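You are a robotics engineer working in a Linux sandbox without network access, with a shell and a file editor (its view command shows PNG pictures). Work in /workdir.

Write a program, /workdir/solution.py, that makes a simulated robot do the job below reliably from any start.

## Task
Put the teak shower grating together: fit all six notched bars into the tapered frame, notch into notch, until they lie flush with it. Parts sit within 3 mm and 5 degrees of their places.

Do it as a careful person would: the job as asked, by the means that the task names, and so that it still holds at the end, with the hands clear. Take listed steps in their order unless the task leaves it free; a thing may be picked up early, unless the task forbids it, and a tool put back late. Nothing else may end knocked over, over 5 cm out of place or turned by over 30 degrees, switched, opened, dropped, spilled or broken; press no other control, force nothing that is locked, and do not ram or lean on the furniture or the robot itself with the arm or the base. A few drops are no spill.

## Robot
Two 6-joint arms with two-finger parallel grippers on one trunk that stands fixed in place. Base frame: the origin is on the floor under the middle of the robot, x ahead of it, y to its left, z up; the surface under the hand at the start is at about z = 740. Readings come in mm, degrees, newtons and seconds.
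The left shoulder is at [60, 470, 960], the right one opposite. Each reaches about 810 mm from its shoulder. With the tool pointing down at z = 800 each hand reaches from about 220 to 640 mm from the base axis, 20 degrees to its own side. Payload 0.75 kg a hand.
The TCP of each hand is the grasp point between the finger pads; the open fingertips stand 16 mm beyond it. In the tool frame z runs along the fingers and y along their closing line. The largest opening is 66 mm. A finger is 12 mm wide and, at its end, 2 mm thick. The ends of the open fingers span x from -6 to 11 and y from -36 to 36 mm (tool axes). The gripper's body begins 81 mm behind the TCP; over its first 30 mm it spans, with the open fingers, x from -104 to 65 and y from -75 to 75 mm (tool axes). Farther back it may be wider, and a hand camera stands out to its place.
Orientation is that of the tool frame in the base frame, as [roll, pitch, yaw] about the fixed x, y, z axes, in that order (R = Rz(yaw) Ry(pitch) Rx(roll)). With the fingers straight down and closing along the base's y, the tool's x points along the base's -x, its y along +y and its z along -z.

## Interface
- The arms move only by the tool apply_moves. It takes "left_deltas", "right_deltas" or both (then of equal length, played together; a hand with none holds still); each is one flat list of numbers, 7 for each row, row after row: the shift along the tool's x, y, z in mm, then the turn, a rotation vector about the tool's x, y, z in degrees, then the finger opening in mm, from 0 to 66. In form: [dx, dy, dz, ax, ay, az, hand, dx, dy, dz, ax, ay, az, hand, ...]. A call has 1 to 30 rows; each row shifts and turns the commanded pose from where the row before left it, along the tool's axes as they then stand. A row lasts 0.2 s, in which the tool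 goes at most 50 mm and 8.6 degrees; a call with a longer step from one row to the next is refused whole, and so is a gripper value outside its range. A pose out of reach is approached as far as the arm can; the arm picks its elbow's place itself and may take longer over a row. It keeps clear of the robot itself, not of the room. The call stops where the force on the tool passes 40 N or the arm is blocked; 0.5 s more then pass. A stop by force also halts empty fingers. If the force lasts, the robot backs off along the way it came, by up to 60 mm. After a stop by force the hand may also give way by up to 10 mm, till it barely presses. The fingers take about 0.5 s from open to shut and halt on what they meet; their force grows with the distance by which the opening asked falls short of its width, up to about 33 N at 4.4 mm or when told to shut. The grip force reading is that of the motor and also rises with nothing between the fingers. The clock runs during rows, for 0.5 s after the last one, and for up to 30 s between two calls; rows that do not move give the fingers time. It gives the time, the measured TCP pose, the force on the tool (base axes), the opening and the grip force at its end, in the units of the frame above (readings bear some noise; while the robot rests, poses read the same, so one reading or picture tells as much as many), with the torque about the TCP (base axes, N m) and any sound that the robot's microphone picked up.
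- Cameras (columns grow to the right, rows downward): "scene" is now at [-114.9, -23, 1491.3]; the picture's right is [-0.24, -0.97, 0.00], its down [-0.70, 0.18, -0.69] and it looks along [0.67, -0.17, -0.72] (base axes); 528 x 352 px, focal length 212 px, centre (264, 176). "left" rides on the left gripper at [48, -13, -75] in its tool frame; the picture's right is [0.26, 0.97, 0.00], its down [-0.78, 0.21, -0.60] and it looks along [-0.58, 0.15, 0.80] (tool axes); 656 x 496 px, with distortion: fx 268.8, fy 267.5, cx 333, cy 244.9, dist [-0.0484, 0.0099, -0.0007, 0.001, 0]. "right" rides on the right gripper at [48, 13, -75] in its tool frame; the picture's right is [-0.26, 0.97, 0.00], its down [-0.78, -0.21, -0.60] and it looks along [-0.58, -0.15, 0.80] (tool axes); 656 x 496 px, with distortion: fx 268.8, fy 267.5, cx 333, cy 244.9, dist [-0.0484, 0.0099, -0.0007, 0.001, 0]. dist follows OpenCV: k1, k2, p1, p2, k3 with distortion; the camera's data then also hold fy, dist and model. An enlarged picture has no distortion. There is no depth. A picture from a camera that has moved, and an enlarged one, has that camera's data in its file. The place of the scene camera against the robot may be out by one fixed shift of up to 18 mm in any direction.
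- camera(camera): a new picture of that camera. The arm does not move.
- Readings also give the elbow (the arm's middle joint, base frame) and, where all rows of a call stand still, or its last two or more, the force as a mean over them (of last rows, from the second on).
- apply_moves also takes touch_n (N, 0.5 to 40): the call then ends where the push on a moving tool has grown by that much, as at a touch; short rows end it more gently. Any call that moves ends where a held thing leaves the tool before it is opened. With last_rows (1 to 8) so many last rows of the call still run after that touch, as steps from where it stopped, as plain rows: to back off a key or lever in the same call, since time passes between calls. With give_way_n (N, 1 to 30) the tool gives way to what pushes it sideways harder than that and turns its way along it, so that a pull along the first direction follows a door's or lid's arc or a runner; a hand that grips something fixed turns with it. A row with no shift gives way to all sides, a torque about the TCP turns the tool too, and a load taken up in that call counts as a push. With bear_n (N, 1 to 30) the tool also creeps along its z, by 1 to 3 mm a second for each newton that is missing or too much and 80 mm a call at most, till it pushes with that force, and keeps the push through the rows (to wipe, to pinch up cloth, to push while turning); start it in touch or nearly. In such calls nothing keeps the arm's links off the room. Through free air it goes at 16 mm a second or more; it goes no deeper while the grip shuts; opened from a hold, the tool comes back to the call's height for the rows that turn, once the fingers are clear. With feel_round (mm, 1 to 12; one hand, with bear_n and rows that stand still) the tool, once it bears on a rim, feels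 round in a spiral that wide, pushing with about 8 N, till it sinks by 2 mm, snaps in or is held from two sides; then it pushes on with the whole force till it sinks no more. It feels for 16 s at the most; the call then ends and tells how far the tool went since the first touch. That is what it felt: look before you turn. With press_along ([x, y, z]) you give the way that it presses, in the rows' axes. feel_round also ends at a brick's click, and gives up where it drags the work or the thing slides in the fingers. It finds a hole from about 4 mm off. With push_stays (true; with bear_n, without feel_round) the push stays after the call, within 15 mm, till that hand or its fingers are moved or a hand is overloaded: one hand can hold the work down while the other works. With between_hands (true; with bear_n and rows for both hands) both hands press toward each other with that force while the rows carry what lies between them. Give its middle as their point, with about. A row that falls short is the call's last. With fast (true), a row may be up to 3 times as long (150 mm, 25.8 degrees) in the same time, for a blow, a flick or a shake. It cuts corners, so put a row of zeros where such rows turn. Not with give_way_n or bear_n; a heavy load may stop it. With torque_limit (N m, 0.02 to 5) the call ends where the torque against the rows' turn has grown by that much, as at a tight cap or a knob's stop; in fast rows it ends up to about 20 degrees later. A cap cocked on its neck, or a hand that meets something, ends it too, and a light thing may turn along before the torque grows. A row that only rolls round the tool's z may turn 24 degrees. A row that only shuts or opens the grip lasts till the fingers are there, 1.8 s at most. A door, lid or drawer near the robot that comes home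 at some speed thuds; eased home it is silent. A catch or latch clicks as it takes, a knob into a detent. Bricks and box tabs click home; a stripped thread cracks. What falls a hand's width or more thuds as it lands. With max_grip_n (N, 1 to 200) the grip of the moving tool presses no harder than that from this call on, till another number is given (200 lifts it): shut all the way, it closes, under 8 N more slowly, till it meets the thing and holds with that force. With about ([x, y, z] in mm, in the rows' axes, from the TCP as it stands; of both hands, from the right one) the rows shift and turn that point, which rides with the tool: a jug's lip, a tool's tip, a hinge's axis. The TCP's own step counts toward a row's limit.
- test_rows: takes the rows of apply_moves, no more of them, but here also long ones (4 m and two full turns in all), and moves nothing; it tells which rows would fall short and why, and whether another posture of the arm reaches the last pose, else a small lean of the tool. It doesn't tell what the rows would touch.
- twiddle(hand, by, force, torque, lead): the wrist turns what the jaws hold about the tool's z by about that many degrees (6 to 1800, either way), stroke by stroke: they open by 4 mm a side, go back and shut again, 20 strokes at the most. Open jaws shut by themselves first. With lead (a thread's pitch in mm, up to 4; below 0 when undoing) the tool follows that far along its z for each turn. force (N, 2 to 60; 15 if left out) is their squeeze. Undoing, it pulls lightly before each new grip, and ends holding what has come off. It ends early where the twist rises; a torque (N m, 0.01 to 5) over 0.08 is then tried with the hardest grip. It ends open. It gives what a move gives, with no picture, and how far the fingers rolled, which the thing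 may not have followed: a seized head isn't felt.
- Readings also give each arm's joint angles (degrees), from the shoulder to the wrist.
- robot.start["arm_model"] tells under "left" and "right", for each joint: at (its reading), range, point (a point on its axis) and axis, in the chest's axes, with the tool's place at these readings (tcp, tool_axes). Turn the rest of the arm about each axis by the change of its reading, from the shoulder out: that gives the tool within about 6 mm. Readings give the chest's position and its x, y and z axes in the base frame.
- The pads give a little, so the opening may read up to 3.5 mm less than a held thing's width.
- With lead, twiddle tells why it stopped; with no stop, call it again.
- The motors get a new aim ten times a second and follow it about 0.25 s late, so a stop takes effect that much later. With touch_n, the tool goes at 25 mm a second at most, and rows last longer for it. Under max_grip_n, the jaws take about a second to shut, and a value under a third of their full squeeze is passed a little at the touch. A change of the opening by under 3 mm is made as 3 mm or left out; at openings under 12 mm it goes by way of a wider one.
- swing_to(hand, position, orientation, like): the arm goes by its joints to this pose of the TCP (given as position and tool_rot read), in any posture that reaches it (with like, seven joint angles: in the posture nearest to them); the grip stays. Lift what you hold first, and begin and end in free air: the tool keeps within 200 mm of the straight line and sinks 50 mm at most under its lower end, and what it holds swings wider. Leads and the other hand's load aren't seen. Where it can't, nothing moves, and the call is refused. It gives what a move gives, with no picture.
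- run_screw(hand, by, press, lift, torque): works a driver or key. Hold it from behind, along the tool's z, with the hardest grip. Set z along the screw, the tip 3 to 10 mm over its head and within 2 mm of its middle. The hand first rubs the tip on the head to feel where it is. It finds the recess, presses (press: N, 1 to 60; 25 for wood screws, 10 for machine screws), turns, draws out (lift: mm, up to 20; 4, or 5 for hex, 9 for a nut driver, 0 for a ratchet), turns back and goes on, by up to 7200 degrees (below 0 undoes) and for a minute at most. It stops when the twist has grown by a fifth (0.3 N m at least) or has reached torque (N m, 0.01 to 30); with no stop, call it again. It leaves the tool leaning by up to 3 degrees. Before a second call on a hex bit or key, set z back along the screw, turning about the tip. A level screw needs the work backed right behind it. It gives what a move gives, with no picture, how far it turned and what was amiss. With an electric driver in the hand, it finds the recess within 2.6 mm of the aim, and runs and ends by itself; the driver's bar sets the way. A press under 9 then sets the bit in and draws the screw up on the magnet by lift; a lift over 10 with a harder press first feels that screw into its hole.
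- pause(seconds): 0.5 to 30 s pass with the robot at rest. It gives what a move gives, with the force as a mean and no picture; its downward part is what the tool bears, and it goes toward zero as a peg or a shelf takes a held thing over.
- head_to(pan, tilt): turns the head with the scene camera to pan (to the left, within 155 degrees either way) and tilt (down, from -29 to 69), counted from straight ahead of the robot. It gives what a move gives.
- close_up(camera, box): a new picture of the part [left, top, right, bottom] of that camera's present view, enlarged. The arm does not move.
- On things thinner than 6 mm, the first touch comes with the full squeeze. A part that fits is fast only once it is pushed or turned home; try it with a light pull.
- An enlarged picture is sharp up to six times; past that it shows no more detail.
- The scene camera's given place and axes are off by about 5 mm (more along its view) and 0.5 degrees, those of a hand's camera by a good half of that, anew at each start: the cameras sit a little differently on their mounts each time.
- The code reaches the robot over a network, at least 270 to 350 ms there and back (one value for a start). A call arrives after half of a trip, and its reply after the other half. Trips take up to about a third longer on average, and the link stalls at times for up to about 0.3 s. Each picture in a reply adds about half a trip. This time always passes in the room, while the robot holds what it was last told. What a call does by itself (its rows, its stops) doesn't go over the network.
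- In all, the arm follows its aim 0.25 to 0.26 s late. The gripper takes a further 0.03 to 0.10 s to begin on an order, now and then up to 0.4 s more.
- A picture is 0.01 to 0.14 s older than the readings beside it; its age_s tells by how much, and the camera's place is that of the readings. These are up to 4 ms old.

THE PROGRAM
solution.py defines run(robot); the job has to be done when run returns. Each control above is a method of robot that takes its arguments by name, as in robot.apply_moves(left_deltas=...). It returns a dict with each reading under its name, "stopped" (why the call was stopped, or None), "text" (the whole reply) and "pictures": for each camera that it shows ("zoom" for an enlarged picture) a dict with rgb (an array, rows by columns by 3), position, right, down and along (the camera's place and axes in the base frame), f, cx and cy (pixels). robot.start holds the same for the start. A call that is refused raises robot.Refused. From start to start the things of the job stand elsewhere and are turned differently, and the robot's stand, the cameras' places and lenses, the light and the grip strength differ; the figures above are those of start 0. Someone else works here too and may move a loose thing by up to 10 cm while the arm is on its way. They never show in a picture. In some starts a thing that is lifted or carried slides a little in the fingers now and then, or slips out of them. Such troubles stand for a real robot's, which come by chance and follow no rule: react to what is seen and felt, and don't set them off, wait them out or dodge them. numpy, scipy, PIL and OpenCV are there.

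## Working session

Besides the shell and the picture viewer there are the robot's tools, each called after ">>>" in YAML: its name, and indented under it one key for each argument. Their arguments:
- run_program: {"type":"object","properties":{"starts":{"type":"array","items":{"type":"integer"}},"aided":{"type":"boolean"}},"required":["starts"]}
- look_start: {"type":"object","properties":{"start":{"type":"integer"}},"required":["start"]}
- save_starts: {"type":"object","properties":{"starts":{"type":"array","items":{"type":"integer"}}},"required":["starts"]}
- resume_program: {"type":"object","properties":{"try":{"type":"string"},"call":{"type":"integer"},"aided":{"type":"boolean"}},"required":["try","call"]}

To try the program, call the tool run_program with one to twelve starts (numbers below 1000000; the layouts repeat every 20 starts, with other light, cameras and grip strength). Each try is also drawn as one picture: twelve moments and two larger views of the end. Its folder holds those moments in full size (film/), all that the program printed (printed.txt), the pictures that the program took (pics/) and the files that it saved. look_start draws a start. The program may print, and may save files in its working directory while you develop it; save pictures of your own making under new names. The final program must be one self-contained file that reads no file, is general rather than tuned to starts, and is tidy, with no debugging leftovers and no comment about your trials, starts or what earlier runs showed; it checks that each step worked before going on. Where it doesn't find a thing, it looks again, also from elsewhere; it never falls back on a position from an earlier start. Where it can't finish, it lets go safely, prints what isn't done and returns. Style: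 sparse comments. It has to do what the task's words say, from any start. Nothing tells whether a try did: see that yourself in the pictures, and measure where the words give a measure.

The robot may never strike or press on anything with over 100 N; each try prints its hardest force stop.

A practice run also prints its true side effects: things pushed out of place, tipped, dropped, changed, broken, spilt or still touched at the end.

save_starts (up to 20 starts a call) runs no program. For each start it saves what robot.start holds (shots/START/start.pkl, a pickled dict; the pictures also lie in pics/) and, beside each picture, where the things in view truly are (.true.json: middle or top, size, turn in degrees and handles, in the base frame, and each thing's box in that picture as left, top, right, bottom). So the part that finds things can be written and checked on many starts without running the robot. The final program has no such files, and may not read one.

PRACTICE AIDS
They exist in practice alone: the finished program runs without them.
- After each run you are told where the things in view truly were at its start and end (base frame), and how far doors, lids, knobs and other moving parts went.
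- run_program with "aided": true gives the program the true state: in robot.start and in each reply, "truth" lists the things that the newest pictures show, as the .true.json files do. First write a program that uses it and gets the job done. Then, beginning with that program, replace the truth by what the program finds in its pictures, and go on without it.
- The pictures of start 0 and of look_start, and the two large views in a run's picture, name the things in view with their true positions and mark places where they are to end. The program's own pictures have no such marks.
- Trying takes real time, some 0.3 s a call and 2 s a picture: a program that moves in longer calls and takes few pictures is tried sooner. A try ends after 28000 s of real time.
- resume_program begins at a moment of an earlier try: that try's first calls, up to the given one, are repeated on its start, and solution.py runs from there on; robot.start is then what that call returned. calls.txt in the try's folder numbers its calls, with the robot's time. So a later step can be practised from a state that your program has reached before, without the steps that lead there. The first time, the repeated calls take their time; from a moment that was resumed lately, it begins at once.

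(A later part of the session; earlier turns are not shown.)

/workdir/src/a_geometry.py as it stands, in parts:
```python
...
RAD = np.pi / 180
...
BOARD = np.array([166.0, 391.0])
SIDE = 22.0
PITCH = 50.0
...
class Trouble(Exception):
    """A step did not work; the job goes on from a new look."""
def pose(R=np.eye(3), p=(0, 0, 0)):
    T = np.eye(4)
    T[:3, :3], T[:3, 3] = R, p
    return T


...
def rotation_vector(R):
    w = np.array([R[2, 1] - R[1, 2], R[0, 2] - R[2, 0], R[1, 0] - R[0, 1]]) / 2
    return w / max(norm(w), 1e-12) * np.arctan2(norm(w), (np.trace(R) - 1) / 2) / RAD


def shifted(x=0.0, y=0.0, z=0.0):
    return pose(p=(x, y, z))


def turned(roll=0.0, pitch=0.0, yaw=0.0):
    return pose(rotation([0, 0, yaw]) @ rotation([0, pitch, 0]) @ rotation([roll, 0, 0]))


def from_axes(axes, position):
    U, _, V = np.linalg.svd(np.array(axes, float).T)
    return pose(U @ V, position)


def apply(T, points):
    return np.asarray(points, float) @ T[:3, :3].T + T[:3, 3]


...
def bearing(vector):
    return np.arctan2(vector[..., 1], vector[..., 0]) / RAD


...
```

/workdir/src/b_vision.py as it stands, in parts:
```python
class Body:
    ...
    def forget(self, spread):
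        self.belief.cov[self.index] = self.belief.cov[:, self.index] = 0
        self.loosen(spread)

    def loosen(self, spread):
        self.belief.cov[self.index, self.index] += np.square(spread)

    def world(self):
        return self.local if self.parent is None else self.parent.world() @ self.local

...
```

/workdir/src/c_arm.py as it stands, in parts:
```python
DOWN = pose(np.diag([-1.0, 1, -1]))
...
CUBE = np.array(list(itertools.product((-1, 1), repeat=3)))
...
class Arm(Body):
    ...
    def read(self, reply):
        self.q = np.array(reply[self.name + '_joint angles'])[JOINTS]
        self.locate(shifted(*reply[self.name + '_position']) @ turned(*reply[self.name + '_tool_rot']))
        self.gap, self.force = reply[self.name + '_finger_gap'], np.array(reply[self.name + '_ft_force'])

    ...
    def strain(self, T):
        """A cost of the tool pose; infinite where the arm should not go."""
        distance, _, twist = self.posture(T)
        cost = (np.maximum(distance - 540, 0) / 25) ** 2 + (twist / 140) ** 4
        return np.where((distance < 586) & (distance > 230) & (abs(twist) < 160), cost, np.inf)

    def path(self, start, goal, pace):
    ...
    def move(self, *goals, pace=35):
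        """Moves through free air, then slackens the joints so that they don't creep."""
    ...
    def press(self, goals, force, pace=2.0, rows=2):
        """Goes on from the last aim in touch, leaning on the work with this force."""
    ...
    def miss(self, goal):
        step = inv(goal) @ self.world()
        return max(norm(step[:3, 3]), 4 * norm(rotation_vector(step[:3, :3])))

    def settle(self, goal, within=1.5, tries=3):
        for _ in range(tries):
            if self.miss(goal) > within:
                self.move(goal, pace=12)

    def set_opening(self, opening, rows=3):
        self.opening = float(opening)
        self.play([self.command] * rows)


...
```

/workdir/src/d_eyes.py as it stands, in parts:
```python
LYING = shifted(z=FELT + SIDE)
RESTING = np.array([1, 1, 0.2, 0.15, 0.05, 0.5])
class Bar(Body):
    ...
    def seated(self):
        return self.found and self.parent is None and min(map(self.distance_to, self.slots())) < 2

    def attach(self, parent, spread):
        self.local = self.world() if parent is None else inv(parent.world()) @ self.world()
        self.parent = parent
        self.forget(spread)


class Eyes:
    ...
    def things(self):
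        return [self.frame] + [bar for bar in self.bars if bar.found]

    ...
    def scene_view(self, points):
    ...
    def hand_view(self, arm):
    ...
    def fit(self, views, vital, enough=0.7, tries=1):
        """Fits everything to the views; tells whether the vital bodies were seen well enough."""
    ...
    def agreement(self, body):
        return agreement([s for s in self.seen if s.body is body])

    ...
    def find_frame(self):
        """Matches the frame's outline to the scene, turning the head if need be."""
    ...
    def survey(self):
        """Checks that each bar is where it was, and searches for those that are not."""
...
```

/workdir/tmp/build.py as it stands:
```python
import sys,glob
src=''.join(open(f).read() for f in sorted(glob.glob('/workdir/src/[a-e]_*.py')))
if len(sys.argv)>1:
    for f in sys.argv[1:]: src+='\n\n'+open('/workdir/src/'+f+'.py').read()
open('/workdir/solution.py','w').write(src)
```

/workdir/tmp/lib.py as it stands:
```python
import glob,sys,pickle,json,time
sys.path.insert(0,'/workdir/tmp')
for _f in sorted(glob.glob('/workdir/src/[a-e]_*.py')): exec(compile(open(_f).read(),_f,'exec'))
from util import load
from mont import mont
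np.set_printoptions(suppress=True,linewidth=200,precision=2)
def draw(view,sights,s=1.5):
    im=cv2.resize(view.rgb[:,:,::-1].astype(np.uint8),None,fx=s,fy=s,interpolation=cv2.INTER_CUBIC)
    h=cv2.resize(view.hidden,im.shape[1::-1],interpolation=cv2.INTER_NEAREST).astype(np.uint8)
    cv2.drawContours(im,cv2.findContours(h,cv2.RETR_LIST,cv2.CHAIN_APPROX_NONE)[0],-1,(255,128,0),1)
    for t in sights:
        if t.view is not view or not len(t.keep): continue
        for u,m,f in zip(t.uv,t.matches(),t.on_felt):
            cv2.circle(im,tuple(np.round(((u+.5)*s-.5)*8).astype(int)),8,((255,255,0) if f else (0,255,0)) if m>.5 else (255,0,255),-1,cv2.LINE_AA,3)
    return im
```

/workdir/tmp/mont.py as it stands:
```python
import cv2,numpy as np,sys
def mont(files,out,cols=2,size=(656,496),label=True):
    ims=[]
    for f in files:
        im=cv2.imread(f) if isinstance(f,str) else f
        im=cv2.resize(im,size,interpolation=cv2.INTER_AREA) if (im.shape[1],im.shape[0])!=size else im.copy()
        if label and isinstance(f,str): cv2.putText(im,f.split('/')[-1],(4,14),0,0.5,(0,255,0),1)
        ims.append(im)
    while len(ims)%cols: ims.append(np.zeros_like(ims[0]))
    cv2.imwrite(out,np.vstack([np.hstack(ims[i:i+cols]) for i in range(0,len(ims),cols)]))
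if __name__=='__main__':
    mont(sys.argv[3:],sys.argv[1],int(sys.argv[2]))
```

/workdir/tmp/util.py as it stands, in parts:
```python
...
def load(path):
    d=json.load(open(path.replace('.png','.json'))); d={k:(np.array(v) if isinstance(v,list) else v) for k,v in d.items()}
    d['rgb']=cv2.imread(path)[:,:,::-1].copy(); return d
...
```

```bash
cd /workdir && cat > src/e_job.py <<'E'


GRIP_DEPTH = 13.5
CARRY = 44.0
IN_HAND = np.array([1.5, 0.7, 1.5, 0.7, 1.0, 0.7])


def grips(places, leans):
    """Tool poses in a bar's axes, with the place along the bar and a cost for each."""
    options = list(itertools.product(places, (0, 180), leans))
    pad = DOWN @ shifted(-3.5, 0, GRIP_DEPTH / 2 - 14.4)
    poses = [shifted(s, 0, -GRIP_DEPTH / 2) @ turned(pitch=lean, yaw=yaw) @ pad for s, yaw, lean in options]
    along, _, lean = np.array(options, float).T
    return np.array(poses), along, (lean / 11) ** 2 + 2 * (abs(along) > PITCH)


FITTING_GRIPS = grips((25, -25), (0, -7, 7, -14, 14))
MOVING_GRIPS = grips((25, -25, 72, -72), (0, -10, 10, -20, 20, -32))


class Job(Eyes):
    def park(self, arm):
        goal = self.base.world() @ shifted(300, np.sign(arm.pivots[0, 1]) * 620, 960) @ DOWN
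        if arm.miss(goal) > 60:
            arm.move(self.above(arm.world(), 60), goal, pace=45)

    def above(self, T, height):
        return shifted(z=max(0, height - T[2, 3])) @ T

    def obstacles(self, bar):
        return np.concatenate([apply(thing.world(), thing.shape.points) for thing in self.things() if thing is not bar])

    def room(self, bar, along):
        """The free width beside a bar where the fingers come down."""
        u, v, w = apply(inv(bar.world()), self.obstacles(bar)).T
        return np.array([abs(v[(abs(u - s) < 12) & (w > -GRIP_DEPTH)]).min(initial=60) for s in along]) - SIDE / 2

    def pick_costs(self, arm, bar, options):
        poses, along, cost = options
        return cost + arm.strain(bar.world() @ poses) + (np.maximum(22 - self.room(bar, along), 0) / 6) ** 2

    def free_slots(self, bar):
        taken = [other for other in self.bars if other is not bar and other.kind == bar.kind and other.found]
        return [slot for slot in bar.slots() if all(norm(other.world()[:3, 3] - slot[:3, 3]) > 15 for other in taken)]

    def fitting_costs(self, bar, poses):
        """For each grip, the cost of the best slot; a slat of unknown direction may have to be turned."""
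        cost = np.min([self.right.strain(slot @ poses) for slot in self.free_slots(bar)], axis=0)
        if bar.kind != 'bearer' and bar.mitre < 4:
            cost = (cost + np.minimum(self.right.strain(bar.slots()[0] @ turned(yaw=180) @ poses), 8)) / 2
        return cost

    def direct_plan(self, bar):
        poses, along, _ = FITTING_GRIPS
        cost = self.pick_costs(self.right, bar, FITTING_GRIPS) + self.fitting_costs(bar, poses)
        return cost.min(), cost.argmin()

    def spots(self, bar):
        """Free places on the felt, each with its cost for tightness and for the grip that follows."""
        x, y, yaw = np.mgrid[-150:151:6, -372:373:12, 0:360:15].reshape(3, -1)
        tall, low = cKDTree(self.obstacles(bar)[:, :2]), cKDTree(self.board.shape.points[:, :2])
        ahead = np.c_[np.cos(yaw * RAD), np.sin(yaw * RAD)]
        line = np.c_[x, y][:, None] + np.linspace(-1, 1, 17)[:, None] * (bar.length / 2 - 7) * ahead[:, None]
        keep = np.flatnonzero((abs(line) < BOARD - 16).all((1, 2)) & ((abs(x) > 120) | (abs(y) > 140)))
        to_tall, to_low = (tree.query(line[keep], distance_upper_bound=40)[0] - SIDE / 2 for tree in (tall, low))
        free = np.minimum(to_tall, to_low).min(1) > 5
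        tight = sum((np.maximum(want - gaps.min(1), 0) / unit) ** 2
                    for gaps, want, unit in ((to_tall, 12, 4), (to_tall[:, 4:13], 24, 6), (to_low, 10, 4)))
        places = np.array([shifted(x[i], y[i]) @ turned(yaw=yaw[i]) @ LYING for i in keep[free]]).reshape(-1, 4, 4)
        poses, _, cost = FITTING_GRIPS
        onward = cost + self.fitting_costs(bar, poses) + self.right.strain(places[:, None] @ poses)
        return places, tight[free] + onward.min(1)

    def relay_plan(self, bar):
        """The arm and the grip that best bring a bar to where the right hand can take it for fitting."""
        places, cost = self.spots(bar)
        places, cost = places[np.isfinite(cost)], cost[np.isfinite(cost)]
        best = np.inf, None, None
        for arm in (self.left, self.right):
            total = cost[:, None] + arm.strain(places[:, None] @ MOVING_GRIPS[0])
            total = total.min(0, initial=np.inf) + self.pick_costs(arm, bar, MOVING_GRIPS)
            if total.min() < best[0]:
                best = total.min(), arm, total.argmin()
        return best

    def look_at(self, arm, bar):
        """Finds the hand against the bar that it is about to take."""
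        for other in self.bars:
            other.loosen(RESTING * (0.1 if other.seated() else 1))
        if not self.fit([self.hand_view(arm)], [self.things(), [bar]], 0.62, tries=4):
            raise Trouble('the %s is not where it was seen' % bar.kind)
        for sight in self.seen[1:]:
            if len(sight.keep) > 80 and agreement([sight]) < 0.45:
                raise Trouble('the %s has been moved' % sight.body.kind)

    def pick(self, arm, bar, options, choice):
        grip, along = options[0][choice], options[1][choice]
        self.park(self.left if arm is self.right else self.right)
        arm.opening = float(np.clip(SIDE + 2 * (self.room(bar, [along])[0] - 9), 31, 42))
        before = bar.world()

        def goal(height):
            flipped = bar.world()[:3, 0] @ before[:3, 0] < 0
            return shifted(z=height) @ bar.world() @ turned(yaw=180 * flipped) @ grip

        arm.move(self.above(arm.world(), 60), goal(90 if arm.finger_fits == 0 else 65), pace=45)
        self.look_at(arm, bar)
        arm.move(goal(24), pace=20)
        self.look_at(arm, bar)
        arm.settle(goal(20), 4.5)
        arm.move(goal(0), pace=8)
        arm.settle(goal(0), 1.8, 2)
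        before = bar.world()
        arm.set_opening(0, 5)
        if not SIDE - 5 < arm.gap < SIDE + 2:
            raise Trouble('the %s was not gripped' % bar.kind)
        self.take_up(arm, bar)

    def take_up(self, arm, bar):
        """The fingers centre the bar between them and square it up."""
        T = inv(arm.world()) @ bar.world()
        side = np.array([0, np.sign(T[1, 1]), 0])
        ahead = T[:3, 0] * [1, 0, 1]
        T = from_axes([ahead, side, np.cross(ahead, side)], T[:3, 3] * [1, 0, 1])
        bar.local, bar.parent, arm.held = T, arm, bar
        bar.forget(IN_HAND)

    def tool_for(self, arm, T):
        return T @ inv(arm.held.local)

    def check_hold(self, arm):
        if arm.gap < SIDE - 6:
            raise Trouble('the %s slipped out of the hand' % arm.held.kind)

    def carry(self, arm, place, height=CARRY):
        bar = arm.held
        start = self.tool_for(arm, self.above(bar.world(), CARRY))
        arm.move(start, self.tool_for(arm, self.above(place, height)), pace=28)
        self.check_hold(arm)

    def look_in_hand(self, arm):
        bar = arm.held
        views = [self.hand_view(arm), self.scene_view(apply(bar.world(), CUBE * [150, 60, 20]))]
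        for other in self.bars:
            other.loosen(RESTING * (0.1 if other.seated() else 0.5))
        others = [thing for thing in self.things() if thing is not bar]
        for looseness in (0.7, 4):
            bar.loosen(IN_HAND * looseness)
            if self.fit(views, [others, [bar]], 0.68, tries=3):
                return
        raise Trouble('the %s is not in the hand as it should be' % bar.kind)

    def let_go(self, arm):
        bar, arm.held = arm.held, None
        if bar is not None:
            bar.attach(None, RESTING + [0.5, 0.5, 0.5, 0.5, 0.3, 0])
        arm.set_opening(max(31, arm.gap), 4)
        arm.move(shifted(z=25) @ arm.world(), pace=10)

    def put_down(self, arm):
        bar = arm.held
        places, cost = self.spots(bar)
        cost = cost + arm.strain(self.tool_for(arm, places))
        if not np.isfinite(cost.min(initial=np.inf)):
            raise Trouble('there is no place for the %s' % bar.kind)
        place = places[cost.argmin()]
        self.carry(arm, place)
        before = bar.local
        self.look_in_hand(arm)
        place = place @ turned(yaw=180 * (before[0, 0] * bar.local[0, 0] < 0))
        arm.move(self.tool_for(arm, shifted(z=30) @ place), pace=10)
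        arm.settle(self.tool_for(arm, shifted(z=28) @ place), 3)
        arm.move(self.tool_for(arm, shifted(z=4) @ place), pace=8)
        arm.press([self.tool_for(arm, place)], np.array([0, 0, -3.0]))
        self.let_go(arm)
        bar.local = shifted(*bar.local[:2, 3]) @ turned(yaw=bearing(bar.local[:3, 0])) @ LYING
        bar.forget(RESTING * [2, 2, 1, 1, 1, 2])

    def best_slot(self, bar):
        slots = self.free_slots(bar)
        here = self.right.world()
        cost = [self.right.strain(T) + (1 - T[:3, 0] @ here[:3, 0]) / 4
                for T in (self.tool_for(self.right, slot) for slot in slots)]
        return slots[np.argmin(cost)] if np.isfinite(min(cost)) else None

    def fit_bar(self, bar):
        arm = self.right
        for _ in range(3):
            slot = self.best_slot(bar)
            if slot is None:
                break
            self.carry(arm, slot, 38)
            self.look_in_hand(arm)
            fingers = apply(inv(bar.local), [3.5, 0, 14.4 - GRIP_DEPTH / 2])
            if abs(abs(fingers[0]) - 25) > 5:
                break
            if bar.world()[:3, 0] @ slot[:3, 0] > 0:
                return self.insert(bar, slot)
        self.put_down(arm)

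    def insert(self, bar, slot):
        """Feels the bar into its slot: tilted so that an edge dips in, it slides along x, then along y."""
        arm, bearer = self.right, bar.kind == 'bearer'

        def at(x, y, z, roll=0.0, pitch=0.0):
            lean = shifted(*slot[:2, 3], -SIDE / 2) @ shifted(x, y, z) @ turned(roll, pitch) @ shifted(z=SIDE / 2)
            return self.tool_for(arm, lean @ pose(slot[:3, :3]))

        def report(name):
            T = bar.world()
            print('  ', name, T[:3, 3] - slot[:3, 3], rotation_vector(T[:3, :3] @ slot[:3, :3].T), arm.force)
            if DEBUG:
                try:
                    self.look_in_hand(arm)
                except Trouble as t:
                    print(t)
                T = bar.world()
                print('       seen', T[:3, 3] - slot[:3, 3], rotation_vector(T[:3, :3] @ slot[:3, :3].T), round(self.agreement(bar), 2), arm.errors)

        roll, pitch = (-3, 2) if bearer else (0, 3)
        top = 19 if bearer else 22.3
        arm.move(at(-4.5, -4.5, 31, roll, pitch), pace=8)
        arm.settle(at(-4.5, -4.5, 30, roll, pitch), 2)
        report('hover')
        arm.press([at(-4.5, -4.5, top, roll, pitch)], np.array([0, 0, -4.0]), 3)
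        report('touch')
        arm.press([at(1.5, -4.5, top, roll, pitch)], np.array([4, 0, -5.0]), 1.2)
        report('sweep x')
        arm.press([at(1, -4.5, 11, roll, 0)], np.array([2, 0, -5.0]), 2.5)
        report('half')
        arm.press([at(0, 2.5, 11, roll, 0)], np.array([0, 4, -5.0]), 1.0)
        report('sweep y')
        arm.press([at(0, 1, 0)], np.array([0, 1, -6.0]), 2.5)
        report('down')
        arm.press([at(0, 0, 0)], np.array([0, 0, -12.0]), 2.5)
        report('home')
        arm.press([at(0, 0, 0)], np.array([0, 0, -2.0]), 2.5)
        self.let_go(arm)

    def step(self):
        """Moves one bar on: the bearers go in before any slat."""
        left = [bar for bar in self.bars if not bar.seated()]
        left = [bar for bar in left if bar.kind == 'bearer'] or left
        if not any(bar.found for bar in left):
            raise Trouble('the %s was not found' % left[0].kind)
        left = [bar for bar in left if bar.found]
        (cost, choice), bar = min(((self.direct_plan(bar), bar) for bar in left), key=lambda entry: entry[0])
        if cost < 12:
            print('direct', bar.kind, bar.world()[:3, 3], round(cost, 1), choice, self.robot.n)
            self.pick(self.right, bar, FITTING_GRIPS, choice)
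            return self.fit_bar(bar)
        (cost, arm, choice), bar = min(((self.relay_plan(bar), bar) for bar in left), key=lambda entry: entry[0][0])
        if arm is None:
            raise Trouble('the %s is out of reach' % bar.kind)
        print('relay', arm.name, bar.kind, bar.world()[:3, 3], round(cost, 1), choice, self.robot.n)
        self.pick(arm, bar, MOVING_GRIPS, choice)
        self.put_down(arm)

    def clear(self):
        for arm in (self.left, self.right):
            if arm.held is not None or arm.opening == 0:
                self.let_go(arm)
            self.park(arm)

    def work(self):
        self.clear()
        self.find_frame()
        for _ in range(ROUNDS):
            try:
                self.clear()
                self.survey()
                print('survey', [(b.kind[:3], b.found and b.world()[:3, 3].round(1).tolist(), round(float(b.mitre))) for b in self.bars])
                if all(bar.seated() for bar in self.bars):
                    return True
                self.step()
            except Trouble as trouble:
                print('Again:', trouble, self.robot.n)
        self.clear()
        return False


DEBUG = True
ROUNDS = 1


def run(robot):
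    print(Job(robot).work())
E
cat > tmp/t9.py <<'E'
import sys; sys.path.insert(0,'tmp')
from lib import *
for st in range(20):
    class R: start=pickle.load(open(f'shots/{st}/start.pkl','rb'))
    th=[]
    for f in glob.glob(f'shots/{st}/pics/*.true.json'):
        for t in json.load(open(f))['things']:
            if not any(t['centre']==u['centre'] and t['name']==u['name'] for u in th): th.append(t)
    job=Job(R); fc=[t for t in th if 'frame' in t['name']][0]['centre']
    job.base.local=shifted(-fc[0],-fc[1],-778)
    for t in th:
        for b in job.bars:
            if not b.found and all(w in t['name'] for w in b.kind.split()):
                b.found=True; b.local=shifted(t['centre'][0]-fc[0],t['centre'][1]-fc[1],-4)@turned(yaw=t['yaw']+90*(b.kind=='bearer')); break
    out=[]; t0=time.time()
    for it in range(12):
        left=[b for b in job.bars if not b.seated()]
        if not left: break
        left=[b for b in left if b.kind=='bearer'] or left
        (cost,ch),bar=min(((job.direct_plan(b),b) for b in left),key=lambda e:e[0])
        if cost<12:
            out.append(f'D{bar.kind[0]}{cost:.1f}'); g=FITTING_GRIPS[0][ch]; bar.local=min(job.free_slots(bar),key=lambda s:job.right.strain(s@g)); continue
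        (cost,arm,ch),bar=min(((job.relay_plan(b),b) for b in left),key=lambda e:e[0][0])
        if arm is None: out.append('FAIL'); break
        pl,c=job.spots(bar); c=c+arm.strain(pl@MOVING_GRIPS[0][ch]); bar.local=pl[c.argmin()]
        out.append(f'R{arm.name[0]}{bar.kind[0]}{cost:.1f}[{MOVING_GRIPS[1][ch]:.0f},{MOVING_GRIPS[2][ch]:.1f}]({bar.local[0,3]:.0f},{bar.local[1,3]:.0f},{bearing(bar.local[:3,0]):.0f})')
    print(st,fc[:2],' '.join(out),round(time.time()-t0,1))
E
python3 tmp/t9.py; python3 tmp/build.py dev
```

```text
0 [505.0, -250.0] Db0.0 Db4.2 Rlb1.5[-25,0.8](-144,228,-90) Db0.0 Dl0.2 Ds0.4 Rlm3.8[72,2.8](-144,240,90) Dm0.3 2.0
1 [405.0, -150.0] Db0.0 Rlb1.1[-25,0.0](-144,228,90) Db0.4 Rlb1.1[-25,0.0](-144,228,-90) Db0.4 Ds0.3 Dl0.4 Rlm1.1[-25,0.0](-144,240,90) Dm1.1 3.8
2 [405.0, -150.0] Db0.0 Rlb1.1[25,0.0](-144,228,-90) Db0.4 Rlb1.1[-25,0.0](-144,228,-90) Db0.4 Ds0.3 Dl0.4 Rlm1.1[-25,0.0](-144,240,90) Dm1.1 4.0
3 [405.0, -200.0] Db0.0 Db2.4 Rlb0.1[-25,0.0](-54,204,15) Db0.0 Ds0.3 Dl0.4 Rlm0.4[25,0.0](-144,240,90) Dm0.4 2.2
4 [405.0, -150.0] Db0.0 Rlb1.1[25,0.0](-144,228,-90) Db0.4 Rlb1.1[-25,0.0](-144,228,-90) Db0.4 Ds0.3 Dl0.4 Rlm1.1[-25,0.0](-144,240,90) Dm1.1 3.6
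5 [405.0, -200.0] Db0.0 Db2.4 Rlb0.1[-25,0.0](-54,204,15) Db0.0 Ds0.3 Dl0.4 Dm4.8 0.9
6 [455.0, -150.0] Db0.0 Rlb1.4[25,0.0](-144,216,-90) Db0.6 Rlb2.0[-25,0.0](-144,216,-90) Db0.6 Dl0.4 Ds0.7 Rlm1.8[25,0.0](-144,228,90) Dm1.5 3.6
7 [405.0, -100.0] Db0.0 Rlb2.0[25,0.0](-144,180,-90) Db1.3 Rlb2.0[25,0.0](-144,180,-90) Db1.3 Dl0.5 Ds0.7 Rlm2.8[-25,0.0](-144,192,90) Dm2.0 3.6
8 [405.0, -200.0] Db0.0 Db1.4 Rlb0.2[-25,0.0](-54,204,15) Db0.0 Ds0.3 Dl0.4 Rlm0.4[25,0.0](-144,240,90) Dm0.4 2.2
9 [405.0, -150.0] Db0.0 Rlb1.1[25,0.0](-144,228,-90) Db0.4 Rlb1.1[-25,0.0](-144,228,-90) Db0.4 Ds0.3 Dl0.4 Rlm1.1[-25,0.0](-144,240,90) Dm1.1 3.8
10 [405.0, -150.0] Db0.0 Rlb1.1[25,0.0](-144,228,-90) Db0.4 Rlb1.1[-25,0.0](-144,228,-90) Db0.4 Ds0.3 Dl0.4 Rlm1.1[-25,0.0](-144,240,90) Dm1.1 3.6
11 [455.0, -150.0] Db0.0 Rlb4.1[-25,0.0](-54,204,15) Db3.5 Rlb3.5[-25,0.0](-54,204,15) Db3.5 Dl0.4 Ds0.7 Rlm1.8[25,0.0](-144,228,-90) Dm1.5 3.7
12 [405.0, -100.0] Db0.0 Rlb2.0[25,0.0](-144,180,-90) Db1.3 Rlb2.0[25,0.0](-144,180,-90) Db1.3 Dl0.5 Ds0.7 Rlm2.8[-25,0.0](-144,192,90) Dm2.0 3.6
13 [405.0, -150.0] Db0.0 Rlb1.1[-25,0.0](-144,228,90) Db0.4 Rlb1.1[-25,0.0](-144,228,-90) Db0.4 Ds0.3 Dl0.4 Rlm1.1[-25,0.0](-144,240,90) Dm1.1 3.3
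14 [455.0, -100.0] Db0.0 Rlb2.7[25,0.0](-144,168,-90) Db1.5 Rlb2.8[-25,0.0](-144,168,-90) Db1.6 Dl0.4 Ds3.2 Rlm5.2[-25,0.0](-144,192,90) Dm4.5 3.0
15 [405.0, -150.0] Db0.0 Rlb1.1[25,0.0](-144,228,-90) Db0.4 Rlb1.1[-25,0.0](-144,228,-90) Db0.4 Ds0.3 Dl0.4 Rlm1.1[-25,0.0](-144,240,90) Dm1.1 3.3
16 [405.0, -150.0] Db0.0 Rlb1.9[-25,0.0](-48,192,0) Db1.9 Rlb1.9[25,0.0](-48,192,0) Db1.9 Ds0.3 Dl0.4 Rlm1.1[-25,0.0](-144,240,90) Dm1.1 3.2
17 [455.0, -150.0] Db0.9 Rlb1.4[25,0.0](-144,216,-90) Db0.6 Rlb2.0[-25,0.0](-144,216,-90) Db0.6 Dl0.4 Ds0.7 Rlm1.8[25,0.0](-144,228,90) Dm1.5 3.9
18 [455.0, -150.0] Db0.0 Rlb1.4[25,0.0](-144,216,-90) Db0.6 Rlb2.0[-25,0.0](-144,216,-90) Db0.6 Dl0.4 Ds0.7 Rlm1.8[25,0.0](-144,228,90) Dm1.5 3.8
19 [455.0, -200.0] Db0.0 Db5.5 Rlb0.7[25,0.0](-144,228,-90) Db0.0 Ds0.3 Dl0.3 Rlm0.5[25,0.0](-144,240,90) Dm0.5 2.0
```

>>> run_program:
  starts: [0,4,8]

```text
start 0: the program ran to its end; ended at 61 s after 42 calls; force stops 0; side effects: none; picture: runs/008_start0/film.png
truly, at the start (base frame, mm): notched teak bearer middle [495.0, 85.0, 763.0], turned -90.0 degrees; notched teak bearer middle [505.0, -530.0, 763.0], turned -90.0 degrees; notched teak bearer middle [515.0, -35.0, 763.0], turned -90.0 degrees; long teak cross slat middle [505.0, -590.0, 763.0], turned 0.0 degrees; medium teak cross slat middle [505.0, 25.0, 763.0], turned 180.0 degrees; short teak cross slat middle [505.0, -470.0, 763.0], turned 180.0 degrees; teak grating frame middle [505.0, -250.0, 765.0], turned -90.0 degrees; grating work board middle [505.0, -250.0, 750.0], turned -90.0 degrees
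truly, at the end (base frame, mm): notched teak bearer middle [495.0, 85.0, 763.0], turned -90.0 degrees; notched teak bearer middle [505.0, -300.0, 767.0], turned -90.0 degrees; notched teak bearer middle [515.0, -35.0, 763.0], turned -90.0 degrees; long teak cross slat middle [505.0, -590.0, 763.0], turned 0.0 degrees; medium teak cross slat middle [505.0, 25.0, 763.0], turned 180.0 degrees; short teak cross slat middle [505.0, -470.0, 763.0], turned 180.0 degrees
survey [('bea', [10.0, 214.4, -4.0], 0), ('bea', [0.3, -279.6, -4.0], 0), ('bea', [-10.0, 334.2, -4.0], 0), ('lon', [0.4, -339.2, -4.0], 2), ('med', [0.1, 274.2, -4.0], 0), ('sho', [0.3, -219.7, -4.0], 1)]
direct bearer [   0.26 -279.65   -3.98] 0.0 0 5
   hover [-4.64 -4.05 29.21] [-2.97  2.07  0.09] [-1.8 -1.2 -1.6]
       seen [-4.34 -4.06 29.53] [-3.06  2.    0.1 ] 0.89 [-0.39 -0.12  0.74 -0.23  1.44 -0.6 ]
   touch [-6.05 -5.76 15.96] [-3.52  2.38 -0.24] [-0.6  0.5  7.3]
       seen [-5.7  -5.53 17.12] [-3.32  3.21 -0.35] 0.86 [-0.37 -0.15  0.79 -0.23  1.38 -0.6 ]
   sweep x [ 2.07 -4.25 15.33] [-3.23  1.92 -0.31] [-10.4  -1.    2.6]
       seen [ 1.85 -4.06 15.03] [-3.01  2.56 -0.5 ] 0.91 [-0.38 -0.12  0.79 -0.24  1.39 -0.59]
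   half [ 1.22 -4.74 10.31] [-3.38  0.03 -0.07] [1.8 1.  3.9]
       seen [ 1.03 -4.38 10.51] [-3.23 -0.12 -0.24] 0.89 [-0.36 -0.11  0.81 -0.2   1.37 -0.57]
   sweep y [-0.12  1.05  6.5 ] [-3.43  0.13  0.12] [-2.1 -3.7  0.9]
       seen [-0.43  1.12  7.06] [-3.35  0.34  0.1 ] 0.91 [-0.34 -0.16  0.95 -0.18  1.27 -0.52]
   down [-0.8   0.37 -0.33] [0.08 0.25 0.06] [-1.7 -2.4 17.7]
       seen [-0.53  0.37  0.3 ] [ 0.19  0.16 -0.01] 0.89 [-0.38 -0.18  0.99 -0.18  1.21 -0.53]
   home [-0.69 -0.05  0.11] [ 0.02 -0.02  0.04] [ 1.3  0.8 14.7]
       seen [-0.49  0.26  0.3 ] [ 0.15  0.16 -0.01] 0.87 [-0.36 -0.18  1.01 -0.16  1.2  -0.51]
False
calls 42 cpu 5

start 4: the program ran to its end; ended at 63 s after 42 calls; force stops 0; side effects: none; picture: runs/008_start4/film.png
truly, at the start (base frame, mm): notched teak bearer middle [395.0, 185.0, 763.0], turned -90.0 degrees; notched teak bearer middle [405.0, -430.0, 763.0], turned -90.0 degrees; notched teak bearer middle [415.0, 65.0, 763.0], turned -90.0 degrees; long teak cross slat middle [415.0, -505.0, 763.0], turned 175.0 degrees; medium teak cross slat middle [405.0, 125.0, 763.0], turned 180.0 degrees; short teak cross slat middle [405.0, -370.0, 763.0], turned 180.0 degrees; teak grating frame middle [405.0, -150.0, 765.0], turned -90.0 degrees; grating work board middle [405.0, -150.0, 750.0], turned -90.0 degrees
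truly, at the end (base frame, mm): notched teak bearer middle [395.0, 185.0, 763.0], turned -90.0 degrees; notched teak bearer middle [404.0, -199.0, 767.0], turned -90.0 degrees; notched teak bearer middle [415.0, 65.0, 763.0], turned -90.0 degrees; long teak cross slat middle [415.0, -505.0, 763.0], turned 175.0 degrees; medium teak cross slat middle [405.0, 125.0, 763.0], turned 180.0 degrees; short teak cross slat middle [405.0, -370.0, 763.0], turned 180.0 degrees
survey [('bea', [-0.1, -279.3, -4.0], 0), ('bea', [10.2, 214.6, -4.0], 0), ('bea', [-9.7, 334.2, -4.0], 0), ('lon', [9.9, -354.0, -4.0], 1), ('med', [0.1, 274.0, -4.0], 1), ('sho', [0.4, -219.7, -4.0], 2)]
direct bearer [  -0.06 -279.34   -3.98] 0.0 0 5
   hover [-3.82 -3.12 31.05] [-3.    1.82 -0.4 ] [-0.1 -0.8 -1. ]
       seen [-4.1  -3.7  30.84] [-3.02  1.71  0.01] 0.83 [-0.03  0.01  0.28 -0.56  0.16 -3.51]
   touch [-6.96 -3.38 17.07] [-2.78  2.41  0.03] [0.6 0.  2.6]
       seen [-6.75 -3.22 17.36] [-2.73  2.83  0.08] 0.86 [-0.01 -0.    0.29 -0.54  0.08 -3.52]
   sweep x [ 2.06 -6.96 16.12] [-3.75  2.11  0.32] [-6.3 -2.6  1. ]
       seen [ 2.14 -6.95 15.9 ] [-3.55  2.56  0.15] 0.82 [-0.05  0.02  0.3  -0.48  0.08 -3.57]
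   half [ 1.59 -5.37  9.91] [-3.17 -0.25 -0.47] [1.8 1.9 1.4]
       seen [ 1.44 -5.23  9.98] [-3.14 -0.08 -0.67] 0.87 [-0.03  0.03  0.33 -0.46  0.02 -3.56]
   sweep y [0.43 0.6  7.46] [-3.62 -0.    0.15] [-3.4 -5.6  1. ]
       seen [0.4  0.79 7.58] [-3.63 -0.18  0.13] 0.89 [-0.02  0.02  0.39 -0.44 -0.06 -3.54]
   down [-0.8   0.88 -0.72] [-0.08  0.38  0.05] [ 0.2 -2.3 16.7]
       seen [-0.42  0.63 -0.06] [-0.37 -0.07 -0.1 ] 0.92 [-0.06  0.01  0.44 -0.48 -0.17 -3.58]
   home [-0.52  0.51 -0.03] [ 0.25  0.34 -0.11] [ 4.2  2.5 18.1]
       seen [-0.47  0.45  0.14] [-0.06  0.05 -0.07] 0.9 [-0.07  0.    0.45 -0.51 -0.2  -3.6 ]
False
calls 42 cpu 5

start 8: the program ran to its end; ended at 68 s after 44 calls; force stops 0; side effects: none; picture: runs/008_start8/film.png
truly, at the start (base frame, mm): notched teak bearer middle [470.0, 146.0, 763.0], turned -69.0 degrees; notched teak bearer middle [405.0, -480.0, 763.0], turned -90.0 degrees; notched teak bearer middle [391.0, 18.0, 763.0], turned -90.0 degrees; long teak cross slat middle [442.0, -579.0, 763.0], turned 0.0 degrees; medium teak cross slat middle [405.0, 75.0, 763.0], turned 180.0 degrees; short teak cross slat middle [405.0, -420.0, 763.0], turned 180.0 degrees; teak grating frame middle [405.0, -200.0, 765.0], turned -90.0 degrees; grating work board middle [405.0, -200.0, 750.0], turned -90.0 degrees
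truly, at the end (base frame, mm): notched teak bearer middle [470.0, 146.0, 763.0], turned -69.0 degrees; notched teak bearer middle [404.0, -249.0, 767.0], turned -90.0 degrees; notched teak bearer middle [391.0, 18.0, 763.0], turned -90.0 degrees; long teak cross slat middle [442.0, -579.0, 763.0], turned 0.0 degrees; medium teak cross slat middle [405.0, 75.0, 763.0], turned 180.0 degrees; short teak cross slat middle [405.0, -420.0, 763.0], turned 180.0 degrees
survey [('bea', [-13.9, 217.5, -4.0], 0), ('bea', [0.1, -279.3, -4.0], 0), ('bea', [65.2, 345.1, -4.0], 0), ('lon', [37.2, -377.7, -4.0], 2), ('med', [0.1, 274.0, -4.0], 0), ('sho', [0.3, -219.5, -4.0], 2)]
direct bearer [   0.14 -279.3    -3.99] 0.0 0 5
   hover [-3.61 -5.15 29.88] [-3.12  1.82 -0.23] [-1.  -1.2 -1.8]
       seen [-3.88 -5.   30.33] [-3.18  1.59 -0.28] 0.92 [-1.   -0.61  0.94  3.76  1.77 -1.44]
   touch [-7.27 -3.22 16.15] [-3.1   2.52  0.14] [-0.3 -1.2  5.2]
       seen [-7.34 -2.95 16.76] [-2.87  3.46  0.12] 0.92 [-0.98 -0.62  1.    3.76  1.73 -1.43]
   sweep x [ 2.31 -5.2  15.78] [-3.37  2.25 -0.34] [-9.5 -2.9  1.9]
       seen [ 1.76 -4.99 15.59] [-3.18  2.77 -0.46] 0.91 [-0.93 -0.58  1.    3.76  1.7  -1.39]
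   half [ 1.29 -4.88 10.42] [-3.31  0.02 -0.13] [1.8 0.4 2.5]
       seen [ 0.99 -4.65 10.47] [-3.11  0.08 -0.47] 0.88 [-0.93 -0.58  1.06  3.79  1.66 -1.37]
   sweep y [-0.16  1.01  8.03] [-3.55  0.01  0.14] [-2.3 -6.4  2.8]
       seen [-0.79  1.21  8.75] [-3.4  -0.11  0.14] 0.91 [-0.87 -0.6   1.13  3.79  1.61 -1.33]
   down [-1.3   0.88 -0.37] [-0.11  0.41 -0.07] [-1.3 -2.3 19.2]
       seen [-0.77  0.61  0.52] [0.08 0.15 0.03] 0.9 [-0.92 -0.62  1.07  3.75  1.64 -1.36]
   home [-0.99  0.71 -0.04] [ 0.18  0.19 -0.01] [ 3.8  0.8 20.1]
       seen [-0.69  0.52  0.58] [0.24 0.14 0.04] 0.9 [-0.94 -0.64  1.08  3.73  1.62 -1.37]
False
calls 44 cpu 5
```

```bash
cd /workdir && sed -i 's/^ROUNDS = 1$/ROUNDS = 14/; s/^DEBUG = True/DEBUG = False/' src/e_job.py && python3 - <<'E'
s=open('/workdir/src/e_job.py').read()
s=s.replace("""        arm.press([at(0, 0, 0)], np.array([0, 0, -2.0]), 2.5)
""","""        arm.press([at(0, 0, 0)], np.array([0, 0, -2.0]), 2.5)
        self.base.loosen([0.7, 0.7, 0, 0, 0, 0.05])
""")
open('/workdir/src/e_job.py','w').write(s)
E
python3 tmp/build.py dev
```

```text
(no output)
```

>>> run_program:
  starts: [0,4,8]

```text
start 0: the program ran to its end; ended at 384 s after 203 calls; force stops 0; side effects: none; picture: runs/009_start0/film.png
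truly, at the start (base frame, mm): notched teak bearer middle [495.0, 85.0, 763.0], turned -90.0 degrees; notched teak bearer middle [505.0, -530.0, 763.0], turned -90.0 degrees; notched teak bearer middle [515.0, -35.0, 763.0], turned -90.0 degrees; long teak cross slat middle [505.0, -590.0, 763.0], turned 0.0 degrees; medium teak cross slat middle [505.0, 25.0, 763.0], turned 180.0 degrees; short teak cross slat middle [505.0, -470.0, 763.0], turned 180.0 degrees; teak grating frame middle [505.0, -250.0, 765.0], turned -90.0 degrees; grating work board middle [505.0, -250.0, 750.0], turned -90.0 degrees
truly, at the end (base frame, mm): notched teak bearer middle [504.0, -200.0, 767.0], turned 90.0 degrees; notched teak bearer middle [504.0, -300.0, 767.0], turned -90.0 degrees; notched teak bearer middle [504.0, -250.0, 767.0], turned -90.0 degrees; long teak cross slat middle [454.0, -250.0, 767.0], turned -90.0 degrees; medium teak cross slat middle [504.0, -250.0, 767.0], turned -90.0 degrees; short teak cross slat middle [554.0, -250.0, 767.0], turned -90.0 degrees; teak grating frame middle [504.0, -250.0, 765.0], turned -90.0 degrees
, [-0.7, 50.0, 0.4], 0), ('lon', [1.1, -340.6, -5.0], 19), ('med', [0.1, 273.8, -4.3], 18), ('sho', False, 15)]
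direct long slat [   1.08 -340.64   -5.04] 0.5 0 125
   hover [-3.61 -4.55 31.09] [ 0.01  2.98 -0.03] [ 0.3  0.7 -1.2]
   touch [-5.98 -1.95 19.37] [ 0.54  3.57 -0.3 ] [ 0.2 -0.2  3. ]
   sweep x [ 2.86 -5.39 20.43] [-0.07  3.1   0.17] [-7.9 -0.7  3.3]
   half [ 2.04 -5.23 19.54] [-0.82 -0.93  0.38] [-8.2 -1.   9.3]
   sweep y [ 0.11 -0.33  7.7 ] [-1.22 -0.23  0.8 ] [-2.6 -1.6  1.3]
   down [-0.17 -1.43 -1.26] [-0.48  0.18  0.8 ] [-2.8 -1.5 12.2]
   home [-0.29 -1.53 -0.9 ] [-0.28 -0.13  0.79] [4.6 2.1 5.3]
survey [('bea', [-0.1, -0.3, -0.2], 0), ('bea', [-0.1, -50.1, -0.0], 0), ('bea', [-0.7, 49.8, 0.3], 0), ('lon', [-49.6, -1.1, -0.5], 30), ('med', [1.0, 274.0, -4.3], 18), ('sho', False, 15)]
relay left medium slat [  1.02 273.97  -4.31] 4.4 31 151
survey [('bea', [-0.1, -0.3, -0.2], 0), ('bea', [0.0, -50.2, 0.0], 0), ('bea', [-0.6, 49.8, 0.3], 0), ('lon', [-49.7, -1.1, -0.4], 33), ('med', [-145.0, 238.1, -4.0], 34), ('sho', False, 15)]
direct medium slat [-144.98  238.07   -4.03] 0.5 10 169
   hover [-1.9  -4.22 31.4 ] [-0.04  2.73 -0.04] [-0.2  0.9 -0.2]
   touch [-10.19  -1.04  14.71] [ 0.72  4.32 -0.27] [0.2 0.2 0. ]
   sweep x [ 2.71 -4.01 18.27] [-0.21  3.34  0.07] [-2.9 -0.4  1. ]
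   half [ 1.6  -8.34 11.54] [-1.03 -0.17  0.2 ] [0.6 0.8 1.7]
   sweep y [0.69 0.3  6.83] [-1.26 -0.28  0.59] [-2.8 -3.4  1.1]
   down [ 0.63 -0.94 -0.64] [-0.83 -0.28  0.89] [ 0.4  0.4 15.9]
   home [ 0.32 -1.14 -0.26] [-0.63 -0.58  0.89] [ 7.8  6.6 -0.3]
survey [('bea', [2.9, -1.6, -4.0], 0), ('bea', False, 0), ('bea', False, 0), ('lon', [-49.8, -0.9, -0.1], 34), ('med', [-0.1, -0.9, -0.1], 45), ('sho', False, 15)]
direct bearer [ 2.88 -1.63 -4.  ] 0.0 0 196
Again: the bearer is not where it was seen 198
survey [('bea', False, 0), ('bea', False, 0), ('bea', False, 0), ('lon', False, 34), ('med', False, 45), ('sho', False, 15)]
Again: the bearer was not found 200
survey [('bea', False, 0), ('bea', False, 0), ('bea', False, 0), ('lon', False, 34), ('med', False, 45), ('sho', False, 15)]
Again: the bearer was not found 201
survey [('bea', False, 0), ('bea', False, 0), ('bea', False, 0), ('lon', False, 34), ('med', False, 45), ('sho', False, 15)]
Again: the bearer was not found 202
survey [('bea', False, 0), ('bea', False, 0), ('bea', False, 0), ('lon', False, 34), ('med', False, 45), ('sho', False, 15)]
Again: the bearer was not found 203
False
calls 203 cpu 23

start 4: the program ran to its end; ended at 449 s after 232 calls; force stops 0; side effects: none; picture: runs/009_start4/film.png
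truly, at the start (base frame, mm): notched teak bearer middle [395.0, 185.0, 763.0], turned -90.0 degrees; notched teak bearer middle [405.0, -430.0, 763.0], turned -90.0 degrees; notched teak bearer middle [415.0, 65.0, 763.0], turned -90.0 degrees; long teak cross slat middle [415.0, -505.0, 763.0], turned 175.0 degrees; medium teak cross slat middle [405.0, 125.0, 763.0], turned 180.0 degrees; short teak cross slat middle [405.0, -370.0, 763.0], turned 180.0 degrees; teak grating frame middle [405.0, -150.0, 765.0], turned -90.0 degrees; grating work board middle [405.0, -150.0, 750.0], turned -90.0 degrees
truly, at the end (base frame, mm): notched teak bearer middle [406.0, -151.0, 767.0], turned 90.0 degrees; notched teak bearer middle [406.0, -201.0, 767.0], turned -90.0 degrees; notched teak bearer middle [406.0, -101.0, 767.0], turned 90.0 degrees; long teak cross slat middle [356.0, -151.0, 767.0], turned -90.0 degrees; medium teak cross slat middle [264.0, 92.0, 763.0], turned -90.0 degrees; short teak cross slat middle [456.0, -151.0, 767.0], turned -90.0 degrees
0), ('bea', [-0.1, -50.1, -0.2], 0), ('bea', [-0.2, -0.3, -0.3], 0), ('lon', [10.9, -354.1, -4.4], 0), ('med', [0.0, 274.6, -4.4], 22), ('sho', [49.8, -0.8, 0.0], 25)]
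direct long slat [  10.9  -354.1    -4.44] 0.4 0 163
   hover [-3.   -5.59 30.64] [-0.29  2.71 -0.1 ] [-0.3  0.2 -1.3]
   touch [-6.41 -5.03 21.91] [-0.03  3.6  -0.25] [ 0.4 -2.1 13.1]
   sweep x [ 2.44 -5.84 19.18] [-0.69  2.73  0.2 ] [-7.8 -2.7  1.3]
   half [ 1.05 -7.04 11.39] [-1.34 -0.51  0.06] [-6.   0.4 15. ]
   sweep y [0.19 1.95 7.68] [-0.2   0.02 -0.69] [-2.6 -8.5  1.8]
   down [0.12 1.18 0.24] [-0.63 -0.65 -0.23] [-4.5 -0.4 11.1]
   home [0.29 0.79 0.2 ] [-0.35 -1.06  0.5 ] [ 0.4 10.2  2.8]
survey [('bea', [-0.2, 49.7, 0.0], 0), ('bea', [0.2, -50.1, -0.2], 0), ('bea', [0.0, -0.3, -0.3], 0), ('lon', [-50.6, 0.4, 1.4], 20), ('med', [-0.1, 274.8, -4.2], 15), ('sho', False, 30)]
direct long slat [-50.62   0.37   1.39] 0.0 15 189
   hover [-2.39 -5.68 30.15] [-0.06  2.98 -0.01] [-1.2 -0.7 -1.4]
   touch [-6.66 -5.99 22.72] [ 0.04  3.88 -1.32] [ 1.5 -2.5 11.7]
   sweep x [ 2.05 -5.45 18.41] [-0.55  3.02 -0.32] [-7.5 -4.   2.1]
   half [ 0.75 -6.07 11.94] [-1.12 -0.25  0.07] [-4.3 -0.1 16.6]
   sweep y [ 1.03  1.54 10.45] [-1.13 -0.35  0.07] [-4.6 -4.9  7.4]
   down [0.16 0.34 0.86] [-0.72 -0.37  0.38] [-1.3  2.6 12.9]
   home [0.05 0.25 0.77] [-0.34 -0.69  0.59] [3.4 9.6 2.4]
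survey [('bea', [-0.2, 49.6, -0.0], 0), ('bea', [0.3, -50.2, -0.1], 0), ('bea', [0.1, -0.3, -0.2], 0), ('lon', [-50.4, -0.2, 0.8], 25), ('med', [0.1, 274.9, -4.2], 25), ('sho', False, 30)]
relay left medium slat [  0.14 274.9   -4.24] 1.4 0 213
survey [('bea', False, 0), ('bea', [0.5, -50.2, -0.1], 0), ('bea', [0.0, -0.4, -0.2], 0), ('lon', [-50.0, -0.6, 0.1], 29), ('med', [-141.6, 242.7, -4.0], 37), ('sho', False, 30)]
Again: the bearer was not found 229
survey [('bea', False, 0), ('bea', [0.7, -50.2, -0.1], 0), ('bea', [-0.0, -0.4, -0.2], 0), ('lon', [-50.0, -0.7, 0.1], 32), ('med', [-141.5, 242.8, -4.1], 46), ('sho', False, 30)]
Again: the bearer was not found 230
survey [('bea', False, 0), ('bea', [0.8, -50.3, -0.1], 0), ('bea', [-0.1, -0.5, -0.2], 0), ('lon', [-49.9, -0.7, 0.0], 34), ('med', [-141.4, 242.9, -4.2], 56), ('sho', False, 30)]
Again: the bearer was not found 231
survey [('bea', False, 0), ('bea', [0.8, -50.3, -0.1], 0), ('bea', [-0.0, -0.5, -0.2], 0), ('lon', [-49.9, -0.8, -0.0], 37), ('med', [-141.3, 242.9, -4.3], 66), ('sho', False, 30)]
Again: the bearer was not found 232
False
calls 232 cpu 22

start 8: the program ran to its end; ended at 403 s after 201 calls; force stops 0; side effects: none; picture: runs/009_start8/film.png
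truly, at the start (base frame, mm): notched teak bearer middle [470.0, 146.0, 763.0], turned -69.0 degrees; notched teak bearer middle [405.0, -480.0, 763.0], turned -90.0 degrees; notched teak bearer middle [391.0, 18.0, 763.0], turned -90.0 degrees; long teak cross slat middle [442.0, -579.0, 763.0], turned 0.0 degrees; medium teak cross slat middle [405.0, 75.0, 763.0], turned 180.0 degrees; short teak cross slat middle [405.0, -420.0, 763.0], turned 180.0 degrees; teak grating frame middle [405.0, -200.0, 765.0], turned -90.0 degrees; grating work board middle [405.0, -200.0, 750.0], turned -90.0 degrees
truly, at the end (base frame, mm): notched teak bearer middle [404.0, -149.0, 767.0], turned -90.0 degrees; notched teak bearer middle [404.0, -249.0, 767.0], turned -90.0 degrees; notched teak bearer middle [404.0, -199.0, 767.0], turned -90.0 degrees; long teak cross slat middle [354.0, -194.0, 778.0], turned -90.0 degrees; medium teak cross slat middle [404.0, -199.0, 767.0], turned -90.0 degrees; short teak cross slat middle [454.0, -199.0, 767.0], turned -90.0 degrees
 3.18  0.41] [-8.2 -3.   4.6]
   half [ 1.87 -6.13  9.89] [-0.64  0.07  0.24] [-1.5 -2.  18.5]
   sweep y [0.58 0.69 8.48] [-0.61 -0.23  0.32] [-3.4 -5.2  1. ]
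   down [ 0.73  0.38 -0.3 ] [0.21 0.32 0.16] [ 2.2 -0.3 13.3]
   home [ 0.36 -0.97  0.42] [0.59 0.   0.02] [ 9.   6.5 -3.3]
survey [('bea', [-0.1, -0.3, -0.1], 0), ('bea', [-0.2, -50.2, -0.1], 0), ('bea', [-0.2, 49.6, 0.0], 0), ('lon', [-52.4, -1.0, 3.0], 29), ('med', [0.4, 273.4, -4.2], 0), ('sho', [50.2, -1.0, -0.4], 24)]
direct long slat [-52.38  -0.96   2.97] 0.0 15 141
   STOP 149 stopped in row 5 (right hand): the held thing left the tool; the commanded pose is now the measured one
Again: the right arm was stopped 149
survey [('bea', [0.0, -0.3, -0.1], 0), ('bea', [-0.0, -50.3, -0.1], 0), ('bea', [-0.2, 49.5, 0.0], 0), ('lon', False, 29), ('med', [0.8, 273.4, -4.3], 9), ('sho', [50.4, -1.0, -0.4], 33)]
relay left medium slat [  0.83 273.39  -4.33] 0.2 6 153
survey [('bea', [-0.0, -0.4, -0.1], 0), ('bea', [-0.1, -50.3, -0.1], 0), ('bea', [-0.1, 49.5, 0.0], 0), ('lon', False, 29), ('med', [-41.5, 190.3, -4.0], 11), ('sho', [50.5, -0.9, -0.5], 45)]
direct medium slat [-41.49 190.31  -4.02] 0.1 5 171
   hover [-4.41 -4.19 30.93] [-0.08  2.91  0.16] [ 0.6  0.  -1.3]
   touch [-8.08 -4.17 21.39] [0.21 3.77 0.05] [-0.9 -0.6 16.1]
   sweep x [ 2.29 -4.63 20.17] [-0.16  2.86  0.61] [-8.6 -2.7  2.9]
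   half [ 1.19 -9.4   9.69] [-1.27  0.21 -0.1 ] [-3.1 -3.3 19.1]
   sweep y [ 0.42 -0.23  8.24] [-0.81 -0.08  0.07] [-4.8 -5.2  0.1]
   down [ 0.19 -0.15 -0.68] [0.09 0.17 0.08] [ 3.4  0.  16.8]
   home [-0.02 -1.09 -0.1 ] [0.61 0.05 0.05] [10.5  5.8  0.8]
survey [('bea', [-0.0, -0.3, -0.1], 0), ('bea', [-0.0, -50.3, -0.2], 0), ('bea', False, 0), ('lon', False, 29), ('med', False, 20), ('sho', [50.4, -0.8, -0.3], 56)]
Again: the bearer was not found 197
survey [('bea', False, 0), ('bea', False, 0), ('bea', False, 0), ('lon', False, 29), ('med', False, 20), ('sho', False, 56)]
Again: the bearer was not found 198
survey [('bea', False, 0), ('bea', False, 0), ('bea', False, 0), ('lon', False, 29), ('med', False, 20), ('sho', False, 56)]
Again: the bearer was not found 199
survey [('bea', False, 0), ('bea', False, 0), ('bea', False, 0), ('lon', False, 29), ('med', False, 20), ('sho', False, 56)]
Again: the bearer was not found 200
survey [('bea', False, 0), ('bea', False, 0), ('bea', False, 0), ('lon', False, 29), ('med', False, 20), ('sho', False, 56)]
Again: the bearer was not found 201
False
calls 201 cpu 24
```

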